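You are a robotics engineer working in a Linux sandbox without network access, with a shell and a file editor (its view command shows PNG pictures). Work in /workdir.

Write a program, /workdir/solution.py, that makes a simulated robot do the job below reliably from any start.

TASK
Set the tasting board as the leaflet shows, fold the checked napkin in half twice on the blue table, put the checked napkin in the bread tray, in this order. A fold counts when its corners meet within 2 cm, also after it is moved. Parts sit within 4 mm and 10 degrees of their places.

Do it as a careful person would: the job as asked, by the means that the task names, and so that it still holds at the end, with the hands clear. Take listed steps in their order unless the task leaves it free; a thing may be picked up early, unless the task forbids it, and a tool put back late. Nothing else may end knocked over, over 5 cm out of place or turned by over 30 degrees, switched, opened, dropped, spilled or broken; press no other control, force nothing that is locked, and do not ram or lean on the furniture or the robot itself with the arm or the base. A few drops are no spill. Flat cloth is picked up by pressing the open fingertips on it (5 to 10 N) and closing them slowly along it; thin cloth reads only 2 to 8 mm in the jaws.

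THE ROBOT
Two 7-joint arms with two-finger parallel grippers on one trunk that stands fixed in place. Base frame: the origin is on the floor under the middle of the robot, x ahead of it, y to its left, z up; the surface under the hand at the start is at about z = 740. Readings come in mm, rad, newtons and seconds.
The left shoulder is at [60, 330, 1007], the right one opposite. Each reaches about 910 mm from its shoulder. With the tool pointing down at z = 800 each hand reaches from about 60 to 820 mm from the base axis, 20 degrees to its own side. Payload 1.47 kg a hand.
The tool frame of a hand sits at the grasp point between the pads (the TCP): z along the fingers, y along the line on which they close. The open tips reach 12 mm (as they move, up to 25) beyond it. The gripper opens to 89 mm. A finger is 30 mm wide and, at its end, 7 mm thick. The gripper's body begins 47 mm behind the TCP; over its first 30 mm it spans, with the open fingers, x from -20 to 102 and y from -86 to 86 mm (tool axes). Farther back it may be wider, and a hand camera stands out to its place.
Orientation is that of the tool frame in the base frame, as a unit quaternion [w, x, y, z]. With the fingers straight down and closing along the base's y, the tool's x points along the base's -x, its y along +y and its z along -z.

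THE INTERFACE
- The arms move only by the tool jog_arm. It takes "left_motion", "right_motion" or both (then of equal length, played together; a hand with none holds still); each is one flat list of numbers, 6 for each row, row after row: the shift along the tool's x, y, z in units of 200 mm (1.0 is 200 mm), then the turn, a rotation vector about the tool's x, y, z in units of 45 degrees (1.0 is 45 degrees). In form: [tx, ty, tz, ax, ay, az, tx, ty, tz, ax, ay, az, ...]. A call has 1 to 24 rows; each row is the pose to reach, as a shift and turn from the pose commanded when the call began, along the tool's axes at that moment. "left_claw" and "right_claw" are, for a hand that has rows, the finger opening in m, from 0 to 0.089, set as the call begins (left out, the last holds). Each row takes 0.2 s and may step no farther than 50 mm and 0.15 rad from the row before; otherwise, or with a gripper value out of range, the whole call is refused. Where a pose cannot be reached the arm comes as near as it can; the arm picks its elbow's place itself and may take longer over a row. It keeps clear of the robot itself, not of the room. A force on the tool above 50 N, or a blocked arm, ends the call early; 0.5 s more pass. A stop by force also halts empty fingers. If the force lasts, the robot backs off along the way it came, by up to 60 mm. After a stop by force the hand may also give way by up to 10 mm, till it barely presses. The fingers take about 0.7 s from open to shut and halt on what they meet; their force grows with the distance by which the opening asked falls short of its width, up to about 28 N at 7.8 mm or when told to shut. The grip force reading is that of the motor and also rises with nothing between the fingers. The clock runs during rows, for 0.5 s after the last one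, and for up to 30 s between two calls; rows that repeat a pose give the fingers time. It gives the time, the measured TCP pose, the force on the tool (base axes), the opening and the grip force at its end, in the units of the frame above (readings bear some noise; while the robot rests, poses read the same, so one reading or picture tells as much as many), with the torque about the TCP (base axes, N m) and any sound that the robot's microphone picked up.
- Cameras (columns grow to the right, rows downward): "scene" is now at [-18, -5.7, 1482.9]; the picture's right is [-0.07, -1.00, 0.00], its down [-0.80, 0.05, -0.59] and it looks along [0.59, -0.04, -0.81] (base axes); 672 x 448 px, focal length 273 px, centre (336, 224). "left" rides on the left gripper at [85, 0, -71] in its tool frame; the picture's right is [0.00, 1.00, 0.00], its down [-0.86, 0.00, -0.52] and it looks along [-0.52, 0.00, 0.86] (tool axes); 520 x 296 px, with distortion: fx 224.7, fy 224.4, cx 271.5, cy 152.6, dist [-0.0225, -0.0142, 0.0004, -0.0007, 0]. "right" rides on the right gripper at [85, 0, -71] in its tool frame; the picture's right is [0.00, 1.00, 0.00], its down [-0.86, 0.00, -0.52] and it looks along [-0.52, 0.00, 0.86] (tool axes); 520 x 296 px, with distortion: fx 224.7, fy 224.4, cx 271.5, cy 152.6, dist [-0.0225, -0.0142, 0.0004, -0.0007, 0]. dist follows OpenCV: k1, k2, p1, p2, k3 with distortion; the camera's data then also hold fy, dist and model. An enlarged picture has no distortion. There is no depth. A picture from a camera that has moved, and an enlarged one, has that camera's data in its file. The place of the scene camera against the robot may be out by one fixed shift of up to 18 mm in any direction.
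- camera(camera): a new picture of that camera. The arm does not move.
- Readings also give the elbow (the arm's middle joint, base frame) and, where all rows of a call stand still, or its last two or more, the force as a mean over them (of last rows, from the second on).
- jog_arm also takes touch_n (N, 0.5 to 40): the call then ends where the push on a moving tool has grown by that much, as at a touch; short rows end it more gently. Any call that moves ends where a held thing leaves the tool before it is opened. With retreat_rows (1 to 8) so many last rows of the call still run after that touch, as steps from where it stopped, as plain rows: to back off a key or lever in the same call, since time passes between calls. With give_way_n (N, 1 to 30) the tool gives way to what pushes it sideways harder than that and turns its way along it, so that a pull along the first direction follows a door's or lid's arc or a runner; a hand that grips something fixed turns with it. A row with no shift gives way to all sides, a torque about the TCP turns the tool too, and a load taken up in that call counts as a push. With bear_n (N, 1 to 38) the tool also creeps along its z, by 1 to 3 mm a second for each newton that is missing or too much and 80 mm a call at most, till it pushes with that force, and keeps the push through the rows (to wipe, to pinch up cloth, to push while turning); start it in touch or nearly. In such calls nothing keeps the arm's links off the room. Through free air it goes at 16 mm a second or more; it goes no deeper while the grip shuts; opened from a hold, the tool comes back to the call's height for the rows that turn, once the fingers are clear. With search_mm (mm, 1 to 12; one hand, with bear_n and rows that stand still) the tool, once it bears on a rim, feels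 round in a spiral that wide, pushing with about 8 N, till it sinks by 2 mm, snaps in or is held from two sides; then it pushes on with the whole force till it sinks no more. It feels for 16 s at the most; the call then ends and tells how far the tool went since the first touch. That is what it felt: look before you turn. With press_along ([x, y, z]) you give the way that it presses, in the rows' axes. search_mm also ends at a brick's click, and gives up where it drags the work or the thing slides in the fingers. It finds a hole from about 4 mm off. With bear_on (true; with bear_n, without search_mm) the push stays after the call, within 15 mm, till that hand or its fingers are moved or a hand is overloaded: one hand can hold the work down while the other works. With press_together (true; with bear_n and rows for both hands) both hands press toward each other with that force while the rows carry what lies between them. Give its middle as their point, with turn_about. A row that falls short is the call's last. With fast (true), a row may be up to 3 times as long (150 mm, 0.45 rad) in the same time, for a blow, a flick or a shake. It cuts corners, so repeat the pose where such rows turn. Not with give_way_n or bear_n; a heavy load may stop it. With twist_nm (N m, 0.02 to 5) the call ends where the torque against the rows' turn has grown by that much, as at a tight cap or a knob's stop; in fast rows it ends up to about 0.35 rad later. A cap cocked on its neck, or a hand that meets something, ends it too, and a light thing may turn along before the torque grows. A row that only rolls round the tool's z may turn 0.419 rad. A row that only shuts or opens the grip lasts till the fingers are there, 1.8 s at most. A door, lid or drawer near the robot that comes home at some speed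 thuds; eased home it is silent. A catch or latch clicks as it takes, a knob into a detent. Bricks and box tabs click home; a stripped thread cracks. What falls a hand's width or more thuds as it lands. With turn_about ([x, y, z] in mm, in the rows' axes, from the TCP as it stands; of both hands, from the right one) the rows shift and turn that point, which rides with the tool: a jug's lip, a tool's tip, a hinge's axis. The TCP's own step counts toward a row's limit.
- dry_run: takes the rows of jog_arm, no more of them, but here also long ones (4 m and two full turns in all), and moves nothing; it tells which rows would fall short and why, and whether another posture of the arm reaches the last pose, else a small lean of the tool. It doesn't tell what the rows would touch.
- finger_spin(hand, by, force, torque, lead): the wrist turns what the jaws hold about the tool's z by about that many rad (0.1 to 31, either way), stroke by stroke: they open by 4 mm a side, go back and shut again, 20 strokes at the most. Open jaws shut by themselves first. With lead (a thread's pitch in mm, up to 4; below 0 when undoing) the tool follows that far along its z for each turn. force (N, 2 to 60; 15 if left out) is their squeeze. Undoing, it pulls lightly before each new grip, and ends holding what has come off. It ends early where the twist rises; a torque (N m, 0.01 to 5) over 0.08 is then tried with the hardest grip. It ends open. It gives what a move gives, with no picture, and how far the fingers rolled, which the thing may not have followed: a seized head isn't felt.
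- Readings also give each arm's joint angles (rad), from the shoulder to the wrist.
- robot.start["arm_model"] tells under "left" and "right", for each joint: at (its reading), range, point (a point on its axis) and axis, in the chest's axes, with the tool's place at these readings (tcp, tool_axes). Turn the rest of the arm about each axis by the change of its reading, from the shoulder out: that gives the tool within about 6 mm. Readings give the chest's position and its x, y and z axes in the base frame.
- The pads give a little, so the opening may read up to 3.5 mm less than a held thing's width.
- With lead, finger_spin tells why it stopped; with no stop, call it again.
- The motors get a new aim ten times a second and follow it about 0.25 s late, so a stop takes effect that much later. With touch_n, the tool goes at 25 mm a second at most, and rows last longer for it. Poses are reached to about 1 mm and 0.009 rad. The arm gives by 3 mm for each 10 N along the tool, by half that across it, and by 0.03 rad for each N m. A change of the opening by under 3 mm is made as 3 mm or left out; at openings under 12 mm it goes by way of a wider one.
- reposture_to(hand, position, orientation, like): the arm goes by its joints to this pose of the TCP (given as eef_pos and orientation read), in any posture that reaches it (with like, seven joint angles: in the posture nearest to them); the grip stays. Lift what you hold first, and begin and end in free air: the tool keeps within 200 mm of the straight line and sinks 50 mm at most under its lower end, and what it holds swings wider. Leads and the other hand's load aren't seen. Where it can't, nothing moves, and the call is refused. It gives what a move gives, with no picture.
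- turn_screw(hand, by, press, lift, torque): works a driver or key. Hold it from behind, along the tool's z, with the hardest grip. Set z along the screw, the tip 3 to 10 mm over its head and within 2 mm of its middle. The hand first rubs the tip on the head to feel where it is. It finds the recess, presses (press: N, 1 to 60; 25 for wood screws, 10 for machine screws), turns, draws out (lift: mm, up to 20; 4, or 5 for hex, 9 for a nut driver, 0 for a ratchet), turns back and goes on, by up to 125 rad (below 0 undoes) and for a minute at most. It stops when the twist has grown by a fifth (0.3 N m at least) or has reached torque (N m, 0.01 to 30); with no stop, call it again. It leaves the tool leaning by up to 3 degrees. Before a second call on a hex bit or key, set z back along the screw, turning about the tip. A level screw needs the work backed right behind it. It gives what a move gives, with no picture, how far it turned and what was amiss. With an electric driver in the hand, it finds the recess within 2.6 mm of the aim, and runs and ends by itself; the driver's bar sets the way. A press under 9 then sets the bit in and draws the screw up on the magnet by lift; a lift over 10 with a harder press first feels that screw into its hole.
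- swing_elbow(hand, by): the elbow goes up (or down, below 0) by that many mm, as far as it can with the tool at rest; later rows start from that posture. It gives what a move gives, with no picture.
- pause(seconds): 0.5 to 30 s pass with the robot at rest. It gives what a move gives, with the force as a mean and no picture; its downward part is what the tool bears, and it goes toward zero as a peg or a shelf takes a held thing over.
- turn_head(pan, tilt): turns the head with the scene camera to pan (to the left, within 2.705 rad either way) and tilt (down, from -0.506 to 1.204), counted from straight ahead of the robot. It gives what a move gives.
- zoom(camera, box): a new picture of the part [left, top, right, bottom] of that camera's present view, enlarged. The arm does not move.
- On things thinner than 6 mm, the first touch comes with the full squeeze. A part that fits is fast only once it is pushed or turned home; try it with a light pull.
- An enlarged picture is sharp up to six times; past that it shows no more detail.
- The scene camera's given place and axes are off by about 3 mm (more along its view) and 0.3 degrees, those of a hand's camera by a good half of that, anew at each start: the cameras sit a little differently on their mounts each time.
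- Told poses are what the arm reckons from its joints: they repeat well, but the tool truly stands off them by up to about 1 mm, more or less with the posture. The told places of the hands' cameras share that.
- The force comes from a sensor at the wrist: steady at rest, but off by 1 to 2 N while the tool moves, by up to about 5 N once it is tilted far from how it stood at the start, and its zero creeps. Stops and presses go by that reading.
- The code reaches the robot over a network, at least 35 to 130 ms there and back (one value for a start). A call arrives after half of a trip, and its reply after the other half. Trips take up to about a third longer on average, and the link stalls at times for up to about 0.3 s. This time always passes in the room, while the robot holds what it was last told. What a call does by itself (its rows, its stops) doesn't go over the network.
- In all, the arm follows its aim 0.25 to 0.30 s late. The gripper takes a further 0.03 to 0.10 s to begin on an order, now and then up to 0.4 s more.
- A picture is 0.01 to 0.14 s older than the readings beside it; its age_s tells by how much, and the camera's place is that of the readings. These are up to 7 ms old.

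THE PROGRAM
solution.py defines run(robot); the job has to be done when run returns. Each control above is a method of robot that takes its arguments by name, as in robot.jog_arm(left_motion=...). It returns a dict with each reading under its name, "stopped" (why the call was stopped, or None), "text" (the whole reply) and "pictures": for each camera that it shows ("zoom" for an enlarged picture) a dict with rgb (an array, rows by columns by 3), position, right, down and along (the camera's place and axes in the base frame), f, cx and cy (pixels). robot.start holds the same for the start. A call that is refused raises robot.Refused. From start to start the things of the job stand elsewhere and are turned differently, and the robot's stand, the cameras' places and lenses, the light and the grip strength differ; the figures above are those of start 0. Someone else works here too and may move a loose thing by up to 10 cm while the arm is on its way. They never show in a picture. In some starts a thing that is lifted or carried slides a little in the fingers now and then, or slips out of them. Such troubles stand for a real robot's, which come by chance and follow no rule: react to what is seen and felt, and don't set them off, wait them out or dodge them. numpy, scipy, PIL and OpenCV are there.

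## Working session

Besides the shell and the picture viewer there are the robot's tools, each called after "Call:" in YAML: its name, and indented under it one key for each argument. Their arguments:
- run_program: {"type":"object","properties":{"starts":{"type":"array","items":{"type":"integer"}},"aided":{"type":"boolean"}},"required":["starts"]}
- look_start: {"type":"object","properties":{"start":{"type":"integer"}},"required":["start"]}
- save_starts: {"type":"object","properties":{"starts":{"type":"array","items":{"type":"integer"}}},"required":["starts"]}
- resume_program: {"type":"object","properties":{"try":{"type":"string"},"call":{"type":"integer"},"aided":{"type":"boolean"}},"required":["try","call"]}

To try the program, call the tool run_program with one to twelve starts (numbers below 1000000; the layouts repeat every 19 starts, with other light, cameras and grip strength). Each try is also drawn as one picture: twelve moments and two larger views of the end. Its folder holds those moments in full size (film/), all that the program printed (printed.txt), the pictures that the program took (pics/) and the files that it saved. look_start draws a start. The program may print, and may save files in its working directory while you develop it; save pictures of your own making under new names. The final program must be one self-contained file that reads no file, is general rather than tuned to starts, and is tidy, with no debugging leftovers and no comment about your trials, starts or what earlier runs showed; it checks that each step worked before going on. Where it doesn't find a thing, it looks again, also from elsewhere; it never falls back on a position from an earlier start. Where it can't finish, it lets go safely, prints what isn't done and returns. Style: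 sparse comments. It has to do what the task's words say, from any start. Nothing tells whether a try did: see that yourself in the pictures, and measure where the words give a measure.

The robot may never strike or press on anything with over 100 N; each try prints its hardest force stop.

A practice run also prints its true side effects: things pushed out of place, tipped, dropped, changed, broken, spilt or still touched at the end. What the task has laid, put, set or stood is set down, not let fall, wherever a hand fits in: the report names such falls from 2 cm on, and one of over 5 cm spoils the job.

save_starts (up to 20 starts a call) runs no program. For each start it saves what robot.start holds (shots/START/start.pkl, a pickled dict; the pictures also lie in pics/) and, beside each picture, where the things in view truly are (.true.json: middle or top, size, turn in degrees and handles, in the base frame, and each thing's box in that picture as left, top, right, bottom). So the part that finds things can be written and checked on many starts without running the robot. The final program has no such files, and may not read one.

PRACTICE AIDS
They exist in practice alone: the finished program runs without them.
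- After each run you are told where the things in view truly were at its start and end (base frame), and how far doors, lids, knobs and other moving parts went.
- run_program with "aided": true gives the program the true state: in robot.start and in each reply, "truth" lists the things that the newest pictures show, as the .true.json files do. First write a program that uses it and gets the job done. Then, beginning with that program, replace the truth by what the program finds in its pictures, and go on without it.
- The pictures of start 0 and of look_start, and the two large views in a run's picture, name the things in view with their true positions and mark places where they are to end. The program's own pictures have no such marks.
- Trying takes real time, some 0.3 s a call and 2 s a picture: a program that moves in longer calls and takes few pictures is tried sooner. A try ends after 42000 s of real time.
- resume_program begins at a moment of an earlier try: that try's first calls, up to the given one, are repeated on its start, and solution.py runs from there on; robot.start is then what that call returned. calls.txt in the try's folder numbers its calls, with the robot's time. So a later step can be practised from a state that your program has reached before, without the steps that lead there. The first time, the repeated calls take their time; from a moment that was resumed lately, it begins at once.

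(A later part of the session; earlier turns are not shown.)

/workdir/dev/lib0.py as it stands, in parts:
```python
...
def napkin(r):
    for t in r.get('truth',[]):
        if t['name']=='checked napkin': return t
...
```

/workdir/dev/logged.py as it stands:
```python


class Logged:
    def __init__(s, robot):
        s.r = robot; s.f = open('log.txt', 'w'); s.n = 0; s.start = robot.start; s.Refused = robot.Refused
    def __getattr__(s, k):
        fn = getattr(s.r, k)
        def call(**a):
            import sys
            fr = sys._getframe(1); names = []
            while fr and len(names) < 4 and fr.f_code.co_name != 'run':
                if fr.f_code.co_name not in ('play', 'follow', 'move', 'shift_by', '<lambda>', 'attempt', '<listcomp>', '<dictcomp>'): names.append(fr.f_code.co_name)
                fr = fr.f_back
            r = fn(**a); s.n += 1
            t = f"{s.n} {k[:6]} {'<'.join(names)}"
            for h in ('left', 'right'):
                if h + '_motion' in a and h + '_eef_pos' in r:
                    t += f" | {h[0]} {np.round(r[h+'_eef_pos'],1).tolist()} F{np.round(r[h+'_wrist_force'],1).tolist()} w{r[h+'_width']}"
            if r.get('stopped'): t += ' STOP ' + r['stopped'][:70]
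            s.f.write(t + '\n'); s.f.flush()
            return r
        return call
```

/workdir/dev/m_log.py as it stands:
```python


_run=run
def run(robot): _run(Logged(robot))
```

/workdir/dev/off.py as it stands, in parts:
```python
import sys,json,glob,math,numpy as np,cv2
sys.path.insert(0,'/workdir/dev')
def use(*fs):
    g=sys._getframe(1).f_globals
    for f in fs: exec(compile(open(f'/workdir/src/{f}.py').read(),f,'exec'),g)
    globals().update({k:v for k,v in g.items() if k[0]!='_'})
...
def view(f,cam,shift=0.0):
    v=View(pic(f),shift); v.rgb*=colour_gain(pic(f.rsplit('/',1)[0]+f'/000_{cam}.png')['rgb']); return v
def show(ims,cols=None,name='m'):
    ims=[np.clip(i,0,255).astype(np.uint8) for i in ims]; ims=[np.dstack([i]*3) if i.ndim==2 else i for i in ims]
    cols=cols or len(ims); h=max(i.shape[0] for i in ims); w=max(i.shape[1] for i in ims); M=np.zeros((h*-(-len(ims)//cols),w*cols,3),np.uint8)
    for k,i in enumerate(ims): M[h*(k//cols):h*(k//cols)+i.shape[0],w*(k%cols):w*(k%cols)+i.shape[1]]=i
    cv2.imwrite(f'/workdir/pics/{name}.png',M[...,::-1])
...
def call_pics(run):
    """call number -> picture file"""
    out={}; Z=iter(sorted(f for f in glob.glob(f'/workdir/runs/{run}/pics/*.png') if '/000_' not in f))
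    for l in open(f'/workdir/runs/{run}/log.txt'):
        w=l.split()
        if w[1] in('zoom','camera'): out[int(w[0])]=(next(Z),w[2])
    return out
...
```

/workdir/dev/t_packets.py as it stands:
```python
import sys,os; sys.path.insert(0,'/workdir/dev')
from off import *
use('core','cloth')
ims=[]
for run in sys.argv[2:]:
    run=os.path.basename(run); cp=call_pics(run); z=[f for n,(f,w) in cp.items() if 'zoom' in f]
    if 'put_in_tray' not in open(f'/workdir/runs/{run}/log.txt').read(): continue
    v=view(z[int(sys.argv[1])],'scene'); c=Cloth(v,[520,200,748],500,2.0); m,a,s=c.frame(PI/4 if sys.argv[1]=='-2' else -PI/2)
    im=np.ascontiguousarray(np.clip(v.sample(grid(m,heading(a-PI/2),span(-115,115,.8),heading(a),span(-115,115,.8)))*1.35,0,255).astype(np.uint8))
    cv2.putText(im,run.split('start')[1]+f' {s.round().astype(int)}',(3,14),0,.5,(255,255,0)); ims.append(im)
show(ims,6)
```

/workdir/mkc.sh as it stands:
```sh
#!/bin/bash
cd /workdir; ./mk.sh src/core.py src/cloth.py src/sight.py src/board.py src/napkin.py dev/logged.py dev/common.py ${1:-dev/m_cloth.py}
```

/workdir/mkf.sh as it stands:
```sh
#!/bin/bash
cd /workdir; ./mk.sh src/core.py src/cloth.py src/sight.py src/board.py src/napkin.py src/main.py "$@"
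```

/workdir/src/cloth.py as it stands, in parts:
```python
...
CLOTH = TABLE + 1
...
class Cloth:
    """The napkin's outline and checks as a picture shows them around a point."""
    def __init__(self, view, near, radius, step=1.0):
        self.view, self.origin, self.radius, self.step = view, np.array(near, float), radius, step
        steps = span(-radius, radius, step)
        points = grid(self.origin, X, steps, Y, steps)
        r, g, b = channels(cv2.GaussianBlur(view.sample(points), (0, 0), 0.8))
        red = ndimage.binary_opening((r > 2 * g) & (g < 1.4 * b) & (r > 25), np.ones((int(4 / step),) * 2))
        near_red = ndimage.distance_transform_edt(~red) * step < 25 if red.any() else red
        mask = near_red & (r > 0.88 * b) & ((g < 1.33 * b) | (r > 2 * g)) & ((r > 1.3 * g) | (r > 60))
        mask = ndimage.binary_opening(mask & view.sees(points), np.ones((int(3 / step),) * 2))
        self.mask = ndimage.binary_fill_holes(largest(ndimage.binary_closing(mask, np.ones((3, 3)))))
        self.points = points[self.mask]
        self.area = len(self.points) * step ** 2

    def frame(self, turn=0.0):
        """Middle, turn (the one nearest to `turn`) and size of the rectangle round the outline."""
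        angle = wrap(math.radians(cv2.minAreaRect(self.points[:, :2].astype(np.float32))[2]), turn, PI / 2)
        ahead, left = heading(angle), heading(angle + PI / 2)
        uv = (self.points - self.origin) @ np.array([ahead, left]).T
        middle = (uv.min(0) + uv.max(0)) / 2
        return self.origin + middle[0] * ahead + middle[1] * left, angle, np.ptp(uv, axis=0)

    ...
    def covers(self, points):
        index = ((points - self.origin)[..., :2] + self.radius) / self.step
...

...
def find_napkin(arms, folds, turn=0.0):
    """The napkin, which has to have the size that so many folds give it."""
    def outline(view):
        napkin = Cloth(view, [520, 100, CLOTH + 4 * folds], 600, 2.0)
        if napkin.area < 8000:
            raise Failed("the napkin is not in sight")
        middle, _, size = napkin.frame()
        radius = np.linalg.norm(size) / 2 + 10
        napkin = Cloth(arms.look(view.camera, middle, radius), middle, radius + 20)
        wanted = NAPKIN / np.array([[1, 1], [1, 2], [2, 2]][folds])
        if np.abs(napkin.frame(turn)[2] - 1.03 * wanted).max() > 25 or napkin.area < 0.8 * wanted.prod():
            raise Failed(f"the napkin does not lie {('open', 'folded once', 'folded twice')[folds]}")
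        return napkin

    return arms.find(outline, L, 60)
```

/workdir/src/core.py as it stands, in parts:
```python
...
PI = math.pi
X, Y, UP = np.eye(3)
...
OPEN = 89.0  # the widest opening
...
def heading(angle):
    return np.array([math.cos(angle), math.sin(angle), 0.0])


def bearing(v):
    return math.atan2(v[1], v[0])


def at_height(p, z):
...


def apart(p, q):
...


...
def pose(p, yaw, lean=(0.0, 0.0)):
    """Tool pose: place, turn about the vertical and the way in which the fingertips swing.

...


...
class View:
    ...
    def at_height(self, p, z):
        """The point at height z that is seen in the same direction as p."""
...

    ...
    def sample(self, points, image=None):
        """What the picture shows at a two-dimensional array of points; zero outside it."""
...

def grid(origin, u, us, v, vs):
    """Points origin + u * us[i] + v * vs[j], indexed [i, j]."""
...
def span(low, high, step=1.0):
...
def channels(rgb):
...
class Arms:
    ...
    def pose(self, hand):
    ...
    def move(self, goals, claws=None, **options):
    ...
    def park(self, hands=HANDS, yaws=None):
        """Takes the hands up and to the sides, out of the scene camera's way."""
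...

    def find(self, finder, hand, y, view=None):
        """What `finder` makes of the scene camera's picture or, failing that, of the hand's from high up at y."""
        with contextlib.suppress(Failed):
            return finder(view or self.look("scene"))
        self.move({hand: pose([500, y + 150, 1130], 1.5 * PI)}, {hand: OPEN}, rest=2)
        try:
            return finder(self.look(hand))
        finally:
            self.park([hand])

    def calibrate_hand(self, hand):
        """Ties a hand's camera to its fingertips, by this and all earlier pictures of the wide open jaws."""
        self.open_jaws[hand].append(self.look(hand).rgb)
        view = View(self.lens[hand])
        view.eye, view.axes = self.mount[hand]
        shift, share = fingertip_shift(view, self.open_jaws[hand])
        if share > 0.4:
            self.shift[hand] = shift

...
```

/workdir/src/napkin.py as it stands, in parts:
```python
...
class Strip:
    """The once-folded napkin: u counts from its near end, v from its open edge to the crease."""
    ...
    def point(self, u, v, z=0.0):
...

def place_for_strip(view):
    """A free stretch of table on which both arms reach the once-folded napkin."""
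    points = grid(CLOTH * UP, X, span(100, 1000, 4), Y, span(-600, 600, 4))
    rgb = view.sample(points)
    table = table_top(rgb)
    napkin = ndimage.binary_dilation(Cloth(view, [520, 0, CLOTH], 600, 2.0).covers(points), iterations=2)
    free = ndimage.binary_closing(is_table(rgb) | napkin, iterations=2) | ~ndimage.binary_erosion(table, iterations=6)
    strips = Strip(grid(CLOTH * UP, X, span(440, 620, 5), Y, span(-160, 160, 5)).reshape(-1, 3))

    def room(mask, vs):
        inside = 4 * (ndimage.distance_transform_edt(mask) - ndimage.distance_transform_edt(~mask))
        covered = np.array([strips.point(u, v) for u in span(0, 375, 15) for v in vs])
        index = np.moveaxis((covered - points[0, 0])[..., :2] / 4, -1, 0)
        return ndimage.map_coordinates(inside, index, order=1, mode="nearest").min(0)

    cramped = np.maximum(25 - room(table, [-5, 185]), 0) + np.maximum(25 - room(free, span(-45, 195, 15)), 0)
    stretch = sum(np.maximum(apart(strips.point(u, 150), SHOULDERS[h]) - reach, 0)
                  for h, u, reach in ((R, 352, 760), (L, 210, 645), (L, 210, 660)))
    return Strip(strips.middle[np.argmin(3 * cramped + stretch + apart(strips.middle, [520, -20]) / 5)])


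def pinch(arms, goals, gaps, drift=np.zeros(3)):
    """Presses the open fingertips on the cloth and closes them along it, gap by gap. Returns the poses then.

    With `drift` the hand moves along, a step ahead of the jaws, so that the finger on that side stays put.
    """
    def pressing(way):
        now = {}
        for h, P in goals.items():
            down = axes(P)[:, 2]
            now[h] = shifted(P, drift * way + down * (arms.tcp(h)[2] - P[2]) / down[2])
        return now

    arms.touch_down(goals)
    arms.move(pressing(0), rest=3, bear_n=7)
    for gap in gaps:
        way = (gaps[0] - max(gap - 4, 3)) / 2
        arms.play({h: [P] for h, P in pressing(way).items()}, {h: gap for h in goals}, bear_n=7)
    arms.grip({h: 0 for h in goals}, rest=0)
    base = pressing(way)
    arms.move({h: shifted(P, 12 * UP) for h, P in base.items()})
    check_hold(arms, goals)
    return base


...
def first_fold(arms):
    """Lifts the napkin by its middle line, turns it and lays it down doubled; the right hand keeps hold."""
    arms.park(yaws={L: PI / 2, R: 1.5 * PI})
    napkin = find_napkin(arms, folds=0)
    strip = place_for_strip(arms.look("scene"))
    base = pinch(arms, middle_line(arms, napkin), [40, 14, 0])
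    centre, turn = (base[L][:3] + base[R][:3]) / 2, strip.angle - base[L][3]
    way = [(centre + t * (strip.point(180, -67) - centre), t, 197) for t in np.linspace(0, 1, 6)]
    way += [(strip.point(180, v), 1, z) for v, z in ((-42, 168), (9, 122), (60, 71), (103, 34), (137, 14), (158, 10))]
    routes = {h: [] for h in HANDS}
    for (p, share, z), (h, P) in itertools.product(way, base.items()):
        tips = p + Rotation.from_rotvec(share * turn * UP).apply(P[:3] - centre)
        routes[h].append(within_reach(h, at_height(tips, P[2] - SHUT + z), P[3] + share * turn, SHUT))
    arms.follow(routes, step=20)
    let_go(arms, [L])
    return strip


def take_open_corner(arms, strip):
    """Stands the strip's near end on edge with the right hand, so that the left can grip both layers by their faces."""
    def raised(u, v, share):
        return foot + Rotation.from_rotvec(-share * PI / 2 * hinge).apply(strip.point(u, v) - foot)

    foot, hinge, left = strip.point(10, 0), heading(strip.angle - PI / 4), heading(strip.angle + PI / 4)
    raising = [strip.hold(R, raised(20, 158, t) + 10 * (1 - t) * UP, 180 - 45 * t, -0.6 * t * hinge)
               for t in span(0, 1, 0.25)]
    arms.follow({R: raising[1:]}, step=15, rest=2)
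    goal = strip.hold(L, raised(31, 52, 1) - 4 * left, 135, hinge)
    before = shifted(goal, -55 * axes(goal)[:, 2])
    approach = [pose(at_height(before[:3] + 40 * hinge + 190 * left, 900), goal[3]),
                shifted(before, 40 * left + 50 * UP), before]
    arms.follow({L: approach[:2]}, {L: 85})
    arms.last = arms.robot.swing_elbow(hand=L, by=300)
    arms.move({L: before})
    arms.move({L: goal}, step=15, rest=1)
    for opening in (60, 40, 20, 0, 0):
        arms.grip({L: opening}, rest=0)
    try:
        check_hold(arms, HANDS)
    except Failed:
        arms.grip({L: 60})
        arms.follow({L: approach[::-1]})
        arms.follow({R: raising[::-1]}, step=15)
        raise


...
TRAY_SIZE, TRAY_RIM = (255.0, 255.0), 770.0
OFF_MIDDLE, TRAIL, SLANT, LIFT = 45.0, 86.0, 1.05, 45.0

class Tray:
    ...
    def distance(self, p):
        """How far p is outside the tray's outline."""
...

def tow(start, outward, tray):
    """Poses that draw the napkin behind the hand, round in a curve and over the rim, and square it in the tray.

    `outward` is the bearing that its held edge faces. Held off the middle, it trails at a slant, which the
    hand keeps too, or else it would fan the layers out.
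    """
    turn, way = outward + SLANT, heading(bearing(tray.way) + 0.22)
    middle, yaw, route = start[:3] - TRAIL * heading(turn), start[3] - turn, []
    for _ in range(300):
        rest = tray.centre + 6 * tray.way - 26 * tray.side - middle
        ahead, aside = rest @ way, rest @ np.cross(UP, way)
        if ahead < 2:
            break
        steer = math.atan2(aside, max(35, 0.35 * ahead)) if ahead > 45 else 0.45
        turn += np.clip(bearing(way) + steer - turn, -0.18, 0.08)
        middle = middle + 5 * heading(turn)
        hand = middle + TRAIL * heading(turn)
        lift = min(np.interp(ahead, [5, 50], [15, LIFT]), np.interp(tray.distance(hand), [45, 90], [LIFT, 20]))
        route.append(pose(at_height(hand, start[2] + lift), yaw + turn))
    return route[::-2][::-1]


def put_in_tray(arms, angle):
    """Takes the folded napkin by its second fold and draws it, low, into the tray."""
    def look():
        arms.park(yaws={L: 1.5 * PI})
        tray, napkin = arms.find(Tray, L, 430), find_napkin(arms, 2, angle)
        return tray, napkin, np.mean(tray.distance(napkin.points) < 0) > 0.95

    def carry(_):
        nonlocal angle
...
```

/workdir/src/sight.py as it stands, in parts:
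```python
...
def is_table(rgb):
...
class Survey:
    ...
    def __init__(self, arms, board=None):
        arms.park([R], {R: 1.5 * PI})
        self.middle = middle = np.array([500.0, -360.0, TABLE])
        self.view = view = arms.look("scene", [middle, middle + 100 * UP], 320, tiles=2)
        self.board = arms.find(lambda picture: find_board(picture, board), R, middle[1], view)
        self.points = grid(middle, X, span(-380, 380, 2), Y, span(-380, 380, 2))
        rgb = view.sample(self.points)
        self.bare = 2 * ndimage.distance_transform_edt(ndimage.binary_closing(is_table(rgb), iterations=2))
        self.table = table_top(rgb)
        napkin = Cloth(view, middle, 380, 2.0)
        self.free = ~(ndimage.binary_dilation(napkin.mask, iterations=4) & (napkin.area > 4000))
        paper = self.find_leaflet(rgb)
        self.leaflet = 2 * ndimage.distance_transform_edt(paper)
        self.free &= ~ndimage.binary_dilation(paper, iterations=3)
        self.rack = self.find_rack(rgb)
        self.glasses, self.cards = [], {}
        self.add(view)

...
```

```bash
cd /workdir
python3 - <<'E'
s=open('src/napkin.py').read()
a=s.index("def tow("); b=s.index("def put_in_tray(")
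s=s[:a]+'''def tow(start, outward, tray):
    """Poses that draw the napkin behind the hand, round in a curve and over the rim, and square it in the tray.

    `outward` is the bearing that its held edge faces. Held off the middle, it trails at a slant and turns
    late; the hand does the same, or it would fan the layers out.
    """
    way = heading(bearing(tray.way) + 0.22)
    turn = late = outward + SLANT
    middle, yaw, route = start[:3] - TRAIL * heading(turn), start[3] - turn, []
    for _ in range(300):
        rest = tray.centre - 18 * tray.side - middle
        ahead, aside = rest @ way, rest @ np.cross(UP, way)
        if ahead < 2:
            break
        steer = math.atan2(aside, max(35, 0.35 * ahead)) if ahead > 35 else 0.36
        turn += np.clip(bearing(way) + steer - turn, -0.1, 0.08)
        late += (turn - late) / 4
        middle = middle + 5 * heading(turn)
        hand = middle + TRAIL * heading(turn)
        lift = min(np.interp(ahead, [5, 50], [15, LIFT]), np.interp(tray.distance(hand), [45, 90], [LIFT, 20]))
        route.append(pose(at_height(hand, start[2] + lift), yaw + late))
    return route[::-2][::-1]


'''+s[b:]
s=s.replace("45.0, 86.0, 1.05, 45.0","45.0, 86.0, 0.68, 45.0")
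open('src/napkin.py','w').write(s)
E
python3 dev/t_packets.py -1 runs/143_*; python3 -c "
import cv2; i=cv2.imread('/workdir/pics/m.png'); cv2.imwrite('/workdir/pics/m.png',cv2.resize(i,None,fx=.85,fy=.85,interpolation=cv2.INTER_AREA))"; grep -n "find_napkin\|attempt\|make_safe" runs/143_start146/log.txt | cut -c1-110 | tail -14
```

```text
473:473 camera look<find<find_napkin<second_fold
474:474 zoom look<outline<find<find_napkin
492:492 camera look<find<find_napkin<second_fold
493:493 zoom look<outline<find<find_napkin
497:497 camera look<find<find_napkin<look
498:498 zoom look<outline<find<find_napkin
530:530 camera look<find<find_napkin<look
531:531 jog_ar find<find_napkin<look<carry | l [501.1, 210.6, 1129.9] F[-0.4, 0.6, -0.3] w88.3
532:532 camera look<find<find_napkin<look
533:533 jog_ar park<find<find_napkin<look | l [257.3, 598.5, 960.2] F[-0.8, 0.1, -0.5] w88.3
534:534 jog_ar make_safe<put_in_tray | l [257.6, 598.1, 960.2] F[-0.7, 0.5, -0.7] w88.3
535:535 jog_ar make_safe<put_in_tray | r [259.5, -600.1, 960.0] F[-0.1, -0.2, 0.0] w24.0
538:538 camera look<find<find_napkin<look
539:539 zoom look<outline<find<find_napkin
```

View /workdir/pics/m.png

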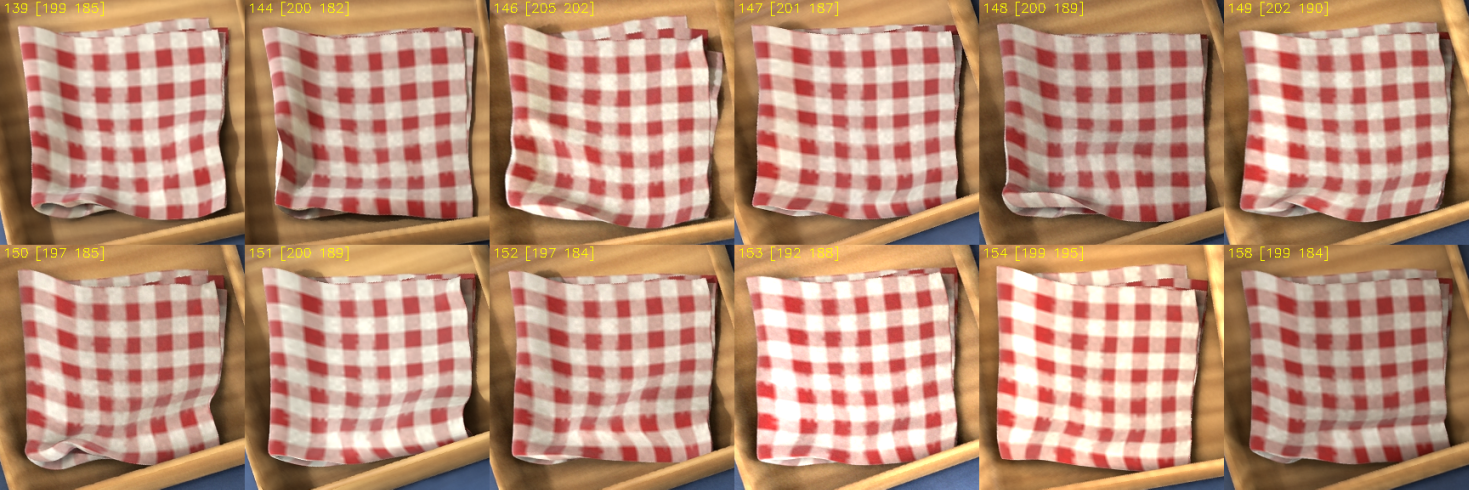

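```bash
cd /workdir && python3 - <<'E'
import sys; sys.path.insert(0,'/workdir/dev')
from off import *
use('core','cloth')
run='143_start146'; cp=call_pics(run); ims=[]
for n,cam in ((530,'scene'),(532,'left'),(538,'scene')):
    v=view(cp[n][0],cam); c=Cloth(v,[520,100,749],600,2.0); pts=grid(np.array([610,440,749.]),-X,span(-150,150),-Y,span(-150,150))
    rgb=v.sample(pts); r,g,b=channels(rgb[100:200,100:200]); print(n,c.area,np.percentile(r/g,[50,80,90,97]).round(2),np.percentile(g/b,[10,50,90]).round(2),np.percentile(r,[10,90]).round())
    ims+= [np.clip(rgb,0,255).astype(np.uint8)]
show(ims,3)
E
grep -n "repost park<look<carry" runs/143_start1{46,54}/log.txt | cut -c1-60; ./mkc.sh dev/m_tow4.py
```

```text
530 10192.0 [1.25 1.45 1.66 1.92] [1.06 1.08 1.12] [108. 165.]
532 2660.0 [1. 1. 1. 1.] [1. 1. 1.] [3. 3.]
538 18748.0 [1.25 1.45 1.66 1.94] [1.06 1.08 1.12] [108. 164.]
runs/143_start146/log.txt:495:495 repost park<look<carry<put
runs/143_start146/log.txt:528:528 repost park<look<carry<put
runs/143_start154/log.txt:399:399 repost park<look<carry<put
runs/143_start154/log.txt:431:431 repost park<look<carry<put
```

View /workdir/pics/m.png

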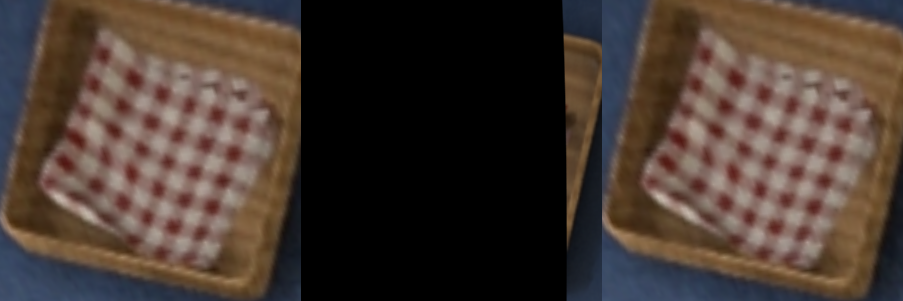

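```bash
cd /workdir && python3 - <<'E'
s=open('src/cloth.py').read()
s=s.replace("red = ndimage.binary_opening((r > 2 * g) & (g < 1.4 * b)","red = ndimage.binary_opening((r > 1.65 * g) & (g < 1.4 * b)")
s=s.replace("return arms.find(outline, L, 60)","return arms.find(outline, L, [60, 430])")
open('src/cloth.py','w').write(s)
s=open('src/core.py').read()
a=s.index("    def find(self"); b=s.index("    def calibrate_hand")
s=s[:a]+'''    def find(self, finder, hand, ys, view=None):
        """What `finder` makes of the scene camera's picture or, failing that, of the hand's from high up at `ys`."""
        try:
            return finder(view or self.look("scene"))
        except Failed:
            for y in ys:
                self.move({hand: pose([500, y + 150, 1130], 1.5 * PI)}, {hand: OPEN}, rest=2)
                try:
                    with contextlib.suppress(Failed):
                        return finder(self.look(hand))
                finally:
                    self.park([hand])
            raise

'''+s[b:]
open('src/core.py','w').write(s)
s=open('src/sight.py').read(); s=s.replace("R, middle[1], view)","R, [middle[1]], view)"); open('src/sight.py','w').write(s)
s=open('src/napkin.py').read(); s=s.replace("arms.find(Tray, L, 430)","arms.find(Tray, L, [430])"); open('src/napkin.py','w').write(s)
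E
grep -n "\.find(" src/*.py; cat > dev/t_red.py <<'E'
import sys,os; sys.path.insert(0,'/workdir/dev')
from off import *
use('core','cloth'); New=Cloth
g=dict(globals()); exec(open('/workdir/src_bak14/cloth.py').read(),g); Old=g['Cloth']
n=0
for d in sorted(glob.glob('/workdir/runs/1[24][135]_*')):
    run=os.path.basename(d)
    if not os.path.exists(d+'/pics/000_scene.png') or not os.path.exists(d+'/log.txt'): continue
    cp=call_pics(run); L_=open(d+'/log.txt').read().split('\n')
    for k,(f,w) in cp.items():
        if 'find_napkin' in w or 'first_fold' in w or 'pinch_fold' in w:
            cam='scene' if 'zoom' in f or 'scene' in f else f.split('_')[-1][:-4]
            v=view(f,cam); a,b=(C(v,[520,100,745],600,2.0) for C in (Old,New)); n+=1
            if abs(a.area-b.area)>.004*a.area and ('scene' not in f or b.area>1.3*a.area): print(run,k,f[-9:-4],a.area,b.area,b.frame()[2].round())
print(n)
E
python3 dev/t_red.py | tail -20; ./mkc.sh dev/m_tow4.py
```

```text
src/cloth.py:81:    return arms.find(outline, L, [60, 430])
src/napkin.py:256:        tray, napkin = arms.find(Tray, L, [430]), find_napkin(arms, 2, angle)
src/sight.py:295:        self.board = arms.find(lambda picture: find_board(picture, board), R, [middle[1]], view)
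143_start148 381 _left 27036.0 27256.0 [159. 193.]
143_start148 412 _zoom 33476.0 34128.0 [191. 200.]
143_start149 377 _zoom 34352.0 34540.0 [191. 203.]
143_start150 337 _zoom 66200.0 66928.0 [194. 375.]
143_start150 356 _zoom 34032.0 34240.0 [200. 188.]
143_start150 361 _zoom 34048.0 34256.0 [200. 188.]
143_start150 393 _zoom 32272.0 33044.0 [190. 197.]
143_start151 324 _zoom 67180.0 67516.0 [196. 382.]
143_start151 381 _zoom 33184.0 33896.0 [189. 203.]
143_start152 301 right 35884.0 36164.0 [347. 119.]
143_start152 317 _zoom 67428.0 68204.0 [196. 378.]
143_start152 373 _zoom 33496.0 33708.0 [184. 199.]
143_start153 313 _zoom 66724.0 67484.0 [194. 379.]
143_start153 368 _zoom 34420.0 34600.0 [186. 201.]
143_start154 361 _left 37256.0 37484.0 [355. 125.]
143_start154 378 _zoom 66524.0 67412.0 [195. 379.]
143_start154 434 _zoom 34568.0 34932.0 [196. 199.]
143_start158 362 _zoom 66316.0 66952.0 [194. 376.]
143_start158 418 _zoom 33160.0 33380.0 [185. 200.]
560
```

Call:
resume_program:
  try: "143_start146"
  call: 495
  aided: true

```text
start 146: the program ran to its end; ended at 795 s after 52 calls; force stops 0; side effects: none; picture: runs/144_start146/film.png
truly, at the start (base frame, mm): beer tasting board middle [720.0, -357.0, 751.0], turned 90.0 degrees; tasting glass middle [601.0, -241.0, 784.0], turned 94.0 degrees; wheat beer card middle [420.0, -308.0, 770.0], turned -90.0 degrees; tasting glass middle [556.0, -419.0, 784.0], turned 150.0 degrees; pale beer card middle [420.0, -175.0, 770.0], turned -90.0 degrees; tasting glass middle [369.0, -139.0, 784.0], turned 109.0 degrees; amber beer card middle [420.0, -374.0, 770.0], turned -90.0 degrees; tasting glass middle [541.0, -335.0, 784.0], turned 166.0 degrees; hoppy beer card middle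 [420.0, -242.0, 770.0], turned -90.0 degrees; checked napkin middle [585.0, 50.0, 740.0], its own corners [[402.0, 240.0, 741.0], [399.0, -123.0, 741.0], [759.0, -133.0, 741.0], [762.0, 230.0, 741.0]], 100% lying open; blue table top [695.0, 70.0, 740.0], turned -90.0 degrees; bread tray top [612.0, 435.0, 745.0], turned -103.0 degrees; bread tray middle [612.0, 435.0, 755.0], turned -103.0 degrees
truly, at the end (base frame, mm): beer tasting board middle [722.0, -357.0, 751.0], turned 90.0 degrees; tasting glass middle [705.0, -248.0, 793.0], turned 100.0 degrees; wheat beer card middle [764.0, -464.0, 774.0], turned 90.0 degrees; tasting glass middle [705.0, -393.0, 793.0], turned 151.0 degrees; pale beer card middle [764.0, -394.0, 774.0], turned -90.0 degrees; tasting glass middle [705.0, -465.0, 793.0], turned 70.0 degrees; amber beer card middle [761.0, -321.0, 774.0], turned 90.0 degrees; tasting glass middle [704.0, -320.0, 793.0], turned 166.0 degrees; hoppy beer card middle [763.0, -248.0, 774.0], turned 90.0 degrees; checked napkin middle [617.0, 439.0, 748.0], its own corners [[682.0, 331.0, 747.0], [660.0, 323.0, 747.0], [676.0, 335.0, 754.0], [678.0, 340.0, 746.0]], 27% lying open; blue table top [695.0, 70.0, 740.0], turned -90.0 degrees; bread tray top [612.0, 435.0, 745.0], turned -103.0 degrees; bread tray middle [612.0, 435.0, 755.0], turned -103.0 degrees
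{}
[26,14,6][8,-4,-8]=28 w 10.3 [27,14,6][7,-5,-8]=28 12 5 5 w 2.9 [21,5,7][12,0,-6]=25
```

Call:
resume_program:
  try: "143_start154"
  call: 399
  aided: true

```text
start 154: the program ran to its end; ended at 621 s after 52 calls; force stops 0; side effects: none; picture: runs/145_start154/film.png
truly, at the start (base frame, mm): beer tasting board middle [658.0, -467.0, 751.0], turned -83.0 degrees; tasting glass middle [503.0, -349.0, 784.0], turned -160.0 degrees; wheat beer card middle [370.0, -458.0, 770.0], turned -90.0 degrees; tasting glass middle [437.0, -478.0, 784.0], turned 7.0 degrees; pale beer card middle [370.0, -325.0, 770.0], turned -90.0 degrees; tasting glass middle [297.0, -544.0, 784.0], turned 68.0 degrees; amber beer card middle [370.0, -524.0, 770.0], turned -90.0 degrees; tasting glass middle [490.0, -584.0, 784.0], turned -143.0 degrees; hoppy beer card middle [370.0, -392.0, 770.0], turned -90.0 degrees; checked napkin middle [557.0, -44.0, 740.0], its own corners [[376.0, 147.0, 741.0], [369.0, -215.0, 741.0], [729.0, -229.0, 741.0], [735.0, 134.0, 742.0]], 100% lying open; blue table top [645.0, -80.0, 740.0], turned -90.0 degrees; bread tray top [636.0, 301.0, 745.0], turned -116.0 degrees; bread tray middle [636.0, 301.0, 755.0], turned -116.0 degrees; leaflet middle [850.0, -415.0, 873.0], turned -89.0 degrees
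truly, at the end (base frame, mm): beer tasting board middle [659.0, -467.0, 751.0], turned -83.0 degrees; tasting glass middle [663.0, -358.0, 793.0], turned -160.0 degrees; wheat beer card middle [605.0, -365.0, 774.0], turned -83.0 degrees; tasting glass middle [672.0, -430.0, 793.0], turned 8.0 degrees; pale beer card middle [613.0, -436.0, 774.0], turned -83.0 degrees; tasting glass middle [680.0, -501.0, 793.0], turned 67.0 degrees; amber beer card middle [621.0, -508.0, 774.0], turned -83.0 degrees; tasting glass middle [689.0, -573.0, 793.0], turned -125.0 degrees; hoppy beer card middle [630.0, -579.0, 774.0], turned -83.0 degrees; checked napkin middle [633.0, 308.0, 748.0], its own corners [[645.0, 181.0, 746.0], [639.0, 185.0, 747.0], [642.0, 192.0, 754.0], [654.0, 190.0, 746.0]], 27% lying open; blue table top [645.0, -80.0, 740.0], turned -90.0 degrees; bread tray top [636.0, 301.0, 745.0], turned -116.0 degrees; domed lid middle [530.0, 785.0, 748.0], turned -90.0 degrees; strawberry tiramisu cup middle [530.0, 875.0, 770.0], turned -50.0 degrees
{}
[15,13,12][0,-2,-6]=15 w 2.8 [16,11,13][0,0,-6]=16 11 8 7 w 2.8 [13,6,13][8,11,1]=16
```

Call:
resume_program:
  try: "125_start144"
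  call: 362
  aided: true

```text
start 144: the program ran to its end; ended at 527 s after 25 calls; force stops 0; side effects: none; picture: runs/146_start144/film.png
truly, at the start (base frame, mm): beer tasting board middle [638.0, -420.0, 751.0], turned -88.0 degrees; tasting glass middle [423.0, -342.0, 784.0], turned 39.0 degrees; wheat beer card middle [320.0, -458.0, 770.0], turned -90.0 degrees; tasting glass middle [270.0, -293.0, 784.0], turned 65.0 degrees; pale beer card middle [320.0, -326.0, 770.0], turned -90.0 degrees; tasting glass middle [250.0, -419.0, 784.0], turned -108.0 degrees; amber beer card middle [320.0, -524.0, 770.0], turned -90.0 degrees; tasting glass middle [407.0, -505.0, 784.0], turned 98.0 degrees; hoppy beer card middle [320.0, -392.0, 770.0], turned -90.0 degrees; checked napkin middle [496.0, -57.0, 740.0], its own corners [[314.0, 133.0, 741.0], [309.0, -230.0, 741.0], [669.0, -241.0, 741.0], [673.0, 122.0, 741.0]], 100% lying open; blue table top [595.0, -80.0, 740.0], turned -90.0 degrees; bread tray top [525.0, 330.0, 745.0], turned -78.0 degrees; bread tray middle [525.0, 330.0, 755.0], turned -78.0 degrees
truly, at the end (base frame, mm): beer tasting board middle [638.0, -420.0, 751.0], turned -88.0 degrees; tasting glass middle [650.0, -310.0, 793.0], turned 39.0 degrees; wheat beer card middle [592.0, -313.0, 774.0], turned -88.0 degrees; tasting glass middle [652.0, -382.0, 793.0], turned 25.0 degrees; pale beer card middle [595.0, -386.0, 774.0], turned -88.0 degrees; tasting glass middle [655.0, -454.0, 793.0], turned -108.0 degrees; amber beer card middle [600.0, -458.0, 774.0], turned -88.0 degrees; tasting glass middle [657.0, -526.0, 793.0], turned 97.0 degrees; hoppy beer card middle [600.0, -529.0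, 774.0], turned -88.0 degrees; checked napkin middle [516.0, 330.0, 748.0], its own corners [[596.0, 229.0, 747.0], [592.0, 231.0, 748.0], [602.0, 250.0, 750.0], [596.0, 241.0, 746.0]], 25% lying open; blue table top [595.0, -80.0, 740.0], turned -90.0 degrees; bread tray top [525.0, 330.0, 745.0], turned -78.0 degrees; domed lid middle [480.0, 785.0, 748.0], turned -90.0 degrees; domed lid middle [570.0, 785.0, 748.0], turned -90.0 degrees; bread tray middle [525.0, 330.0, 755.0], turned -78.0 degrees
{}
w 6.8 [13,8,12][-3,-9,-6]=13 5 -4 -9 w 2.8 [10,-9,12][3,-5,-1]=22
```

```bash
cd /workdir; for r in 143_start146 125_start145 143_start150; do echo $r; grep "first_fold\|second_fold" runs/$r/log.txt | grep -v "look\|park\|touch_down" | sed 's/<fold_napkin//;s/jog_ar //;s/<second_fold//;s/F\[[^]]*\] //g;s/take_open_corner/toc/' | grep "pinch<first_fold\|^[0-9]* first_fold\|grip<toc\|flip" | sed -n '1p;6p;8p;13,15p' | cut -c1-120; done; python3 - <<'E'
import sys,os; sys.path.insert(0,'/workdir/dev')
from off import *
use('core','cloth')
ims=[]
for run in ('143_start146','122_start127','143_start150'):
    z=[f for n,(f,w) in call_pics(run).items() if 'zoom' in f and 'find_napkin' in w]; row=[]
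    for f,l in ((z[1],205),(z[2],115)):
        v=view(f,'scene'); m,a,s=Cloth(v,[520,100,745],500,2.0).frame(PI/4)
        row.append(np.clip(v.sample(grid(m,heading(a-PI/2),span(-115,115,.8),heading(a),span(-l,l,.8)))*1.3,0,255).astype(np.uint8))
    ims.append(np.hstack(row))
show(ims,1)
E
```

```text
143_start146
462 pinch<first_fold | l [582.0, 209.3, 765.2] w40.8 | r [580.5, -114.6, 764.7] w40.3
467 pinch<first_fold | l [577.6, 210.1, 772.8] w1.9 | r [576.4, -115.0, 772.2] w1.9
469 first_fold | l [687.7, 71.9, 775.5] w1.9 | r [458.0, -158.1, 774.8] w1.9
484 grip<toc | l [372.8, -55.6, 775.5] w2.4
485 flip | l [571.6, 124.7, 846.2] w2.4 | r [650.5, 40.9, 848.6] w1.9
486 flip | l [613.0, 167.9, 780.7] w2.4 | r [685.8, 84.0, 777.7] w1.9
125_start145
413 pinch<first_fold | l [445.3, 252.1, 765.4] w40.8 | r [445.7, -70.5, 765.2] w40.8
418 pinch<first_fold | l [441.9, 253.0, 773.9] w2.4 | r [442.9, -71.5, 774.5] w1.9
420 first_fold | l [682.8, 47.1, 775.4] w2.4 | r [454.7, -182.5, 775.8] w1.9
435 grip<toc | l [366.5, -81.0, 776.2] w1.9
436 flip | l [567.5, 99.2, 845.4] w1.9 | r [647.0, 16.1, 848.8] w1.9
437 flip | l [607.4, 143.2, 780.8] w1.9 | r [682.0, 61.3, 779.1] w2.4
143_start150
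325 pinch<first_fold | l [559.2, 220.0, 765.1] w40.3 | r [559.0, -101.9, 765.5] w39.9
330 pinch<first_fold | l [556.2, 220.5, 773.8] w2.1 | r [557.0, -103.2, 773.3] w2.1
332 first_fold | l [698.3, 66.3, 775.3] w2.1 | r [469.2, -162.2, 776.5] w2.1
347 grip<toc | l [382.1, -61.3, 776.8] w2.3
348 flip | l [581.4, 121.0, 846.7] w2.3 | r [660.9, 34.4, 847.8] w2.1
349 flip | l [622.4, 161.8, 780.8] w2.3 | r [695.4, 78.8, 779.3] w2.1
```

View /workdir/pics/m.png

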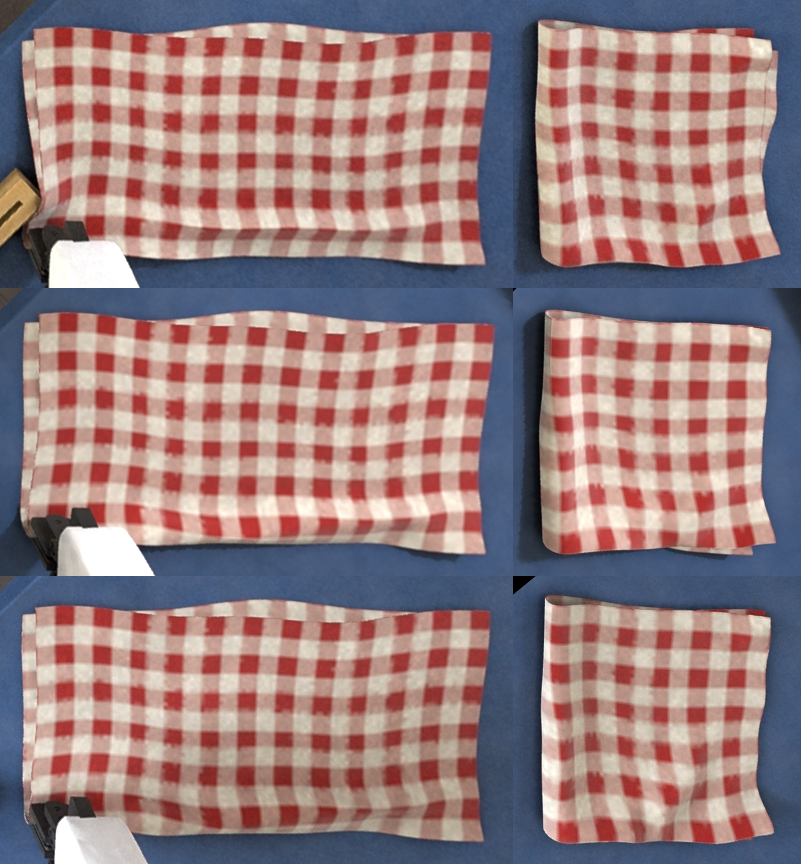

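```bash
cd /workdir && cat > dev/t_place.py <<'E'
import sys,os,inspect; sys.path.insert(0,'/workdir/dev')
from off import *
use('core','cloth','sight','board','napkin')
src=open('/workdir/src/napkin.py').read(); src=src[src.index('def place_for_strip'):src.index('def pinch(')].replace('    return Strip(strips','    globals()["LOC"]=locals()\n    return Strip(strips'); exec(src)
ims=[]
for run in sys.argv[1:]:
    run=os.path.basename(run); F=[f for n,(f,w) in call_pics(run).items() if w.startswith('look<first_fold')]
    if not F: continue
    st=place_for_strip(view(F[0],'scene')); i=np.argmin(apart(LOC['strips'].middle,st.middle))
    print(run[-3:],int(run[-3:])%19,st.middle[:2],'free',LOC['room'](LOC['free'],span(-45,195,15))[i].round(),'stretch',LOC['stretch'][i].round(),end=' | ')
    im=np.clip(LOC['rgb']*1.3,0,255).astype(np.uint8); im[~LOC['free'],1]//=2
    for u,v in [(u,v) for u in span(0,375,3) for v in (-45,195)]+[(u,v) for u in (0,375) for v in span(-45,195,3)]:
        k=np.round((st.point(u,v)-LOC['points'][0,0])[:2]/4).astype(int); im[k[0],k[1]]=(0,255,0)
    ims.append(cv2.resize(im[200:30:-1,270:40:-1],None,fx=2,fy=2))
show(ims[:3],3)
E
python3 dev/t_place.py runs/143_start146 runs/122_start127 runs/143_start15* runs/143_start14[4789] runs/125_start1{37,38,40,41,42,43,45}; grep -h "^[0-9]* jog_ar first_fold" runs/122_start127/log.txt | tail -1
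```

```text
146 13 [540.  35.] free 26.0 stretch 22.0 | 127 13 [545.  35.] free 24.0 stretch 26.0 | 150 17 [550.  10.] free 27.0 stretch 22.0 | 151 18 [520. -20.] free 27.0 stretch 0.0 | 152 0 [515. -30.] free 25.0 stretch 0.0 | 153 1 [465.  30.] free 26.0 stretch 0.0 | 154 2 [490. -60.] free 25.0 stretch 0.0 | 158 6 [510. -35.] free 27.0 stretch 0.0 | 144 11 [485. -65.] free 27.0 stretch 0.0 | 147 14 [520.  50.] free 25.0 stretch 15.0 | 148 15 [520.  40.] free 27.0 stretch 9.0 | 149 16 [515. -20.] free 26.0 stretch 0.0 | 137 4 [520. -20.] free 48.0 stretch 0.0 | 138 5 [515. -30.] free 28.0 stretch 0.0 | 140 7 [515.  40.] free 26.0 stretch 5.0 | 141 8 [520. -20.] free 28.0 stretch 0.0 | 142 9 [500.   0.] free 25.0 stretch 0.0 | 143 10 [530.  10.] free 27.0 stretch 0.0 | 145 12 [520. -15.] free 27.0 stretch 0.0 | 323 jog_ar first_fold<fold_napkin | l [696.1, 115.8, 775.6] F[-0.1, -0.6, 0.3] w2.1 | r [467.9, -113.0, 776.0] F[0.1, 0.1, 0.5] w2.3
```

View /workdir/pics/m.png

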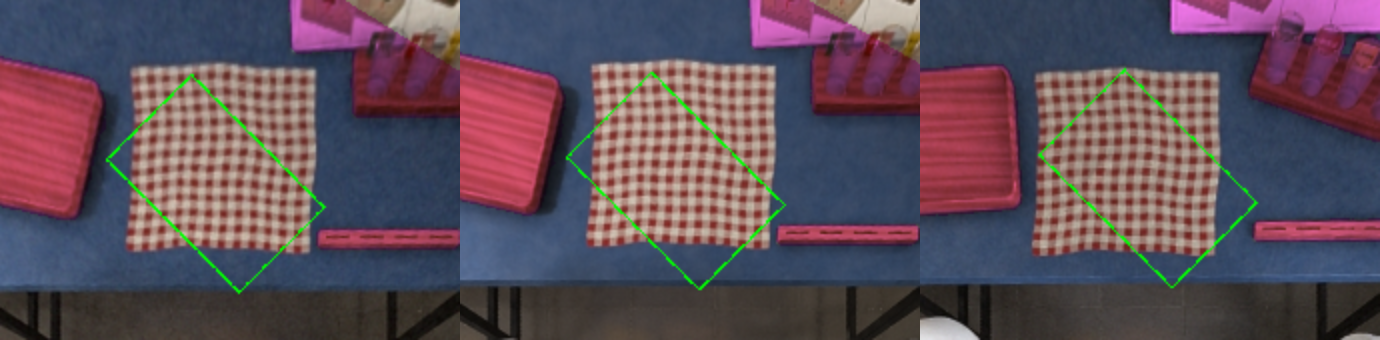

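```bash
cd /workdir && python3 - <<'E'
import sys; sys.path.insert(0,'/workdir/dev')
from off import *
g={}
for f in ('core','cloth','sight','board','napkin'): exec(open(f'/workdir/src_bak14/{f}.py').read(),g)
use('core','cloth')
v=view([f for n,(f,w) in call_pics('143_start146').items() if w.startswith('look<first_fold')][0],'scene')
print('old mask area',g['Cloth'](v,[520,0,741],600,2.0).area,'new',Cloth(v,[520,0,741],600,2.0).area,g['place_for_strip'](v).middle)
s=open('/workdir/src/napkin.py').read()
s=s.replace("def place_for_strip(view):","def place_for_strip(view, napkin):")
s=s.replace("    napkin = ndimage.binary_dilation(Cloth(view, [520, 0, CLOTH], 600, 2.0).covers(points), iterations=2)\n","    cloth = ndimage.binary_dilation(napkin.covers(points), iterations=3)\n").replace("is_table(rgb) | napkin,","is_table(rgb) | cloth,")
s=s.replace('place_for_strip(arms.look("scene"))','place_for_strip(arms.look("scene"), napkin)')
open('/workdir/src/napkin.py','w').write(s)
s=open('/workdir/dev/t_place.py').read()
s=s.replace("place_for_strip(view(F[0],'scene'))","place_for_strip(view(F[0],'scene'),Cloth(view([f for n,(f,w) in call_pics(run).items() if 'zoom' in f and 'find_napkin' in w][0],'scene'),[520,30,741],400))")
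open('/workdir/dev/t_place.py','w').write(s)
E
python3 dev/t_place.py runs/143_start146 runs/122_start127 runs/143_start15[0-4] runs/143_start14[48]; ./mkf.sh dev/logged.py dev/m_log.py
```

```text
old mask area 97948.0 new 136488.0 [535. -15. 741.]
146 13 [540.  35.] free 26.0 stretch 22.0 | 127 13 [545.  35.] free 24.0 stretch 26.0 | 150 17 [550.  10.] free 27.0 stretch 22.0 | 151 18 [520. -20.] free 27.0 stretch 0.0 | 152 0 [515. -30.] free 25.0 stretch 0.0 | 153 1 [465.  30.] free 26.0 stretch 0.0 | 154 2 [490. -60.] free 25.0 stretch 0.0 | 144 11 [485. -65.] free 27.0 stretch 0.0 | 148 15 [520.  40.] free 27.0 stretch 9.0 | 
```

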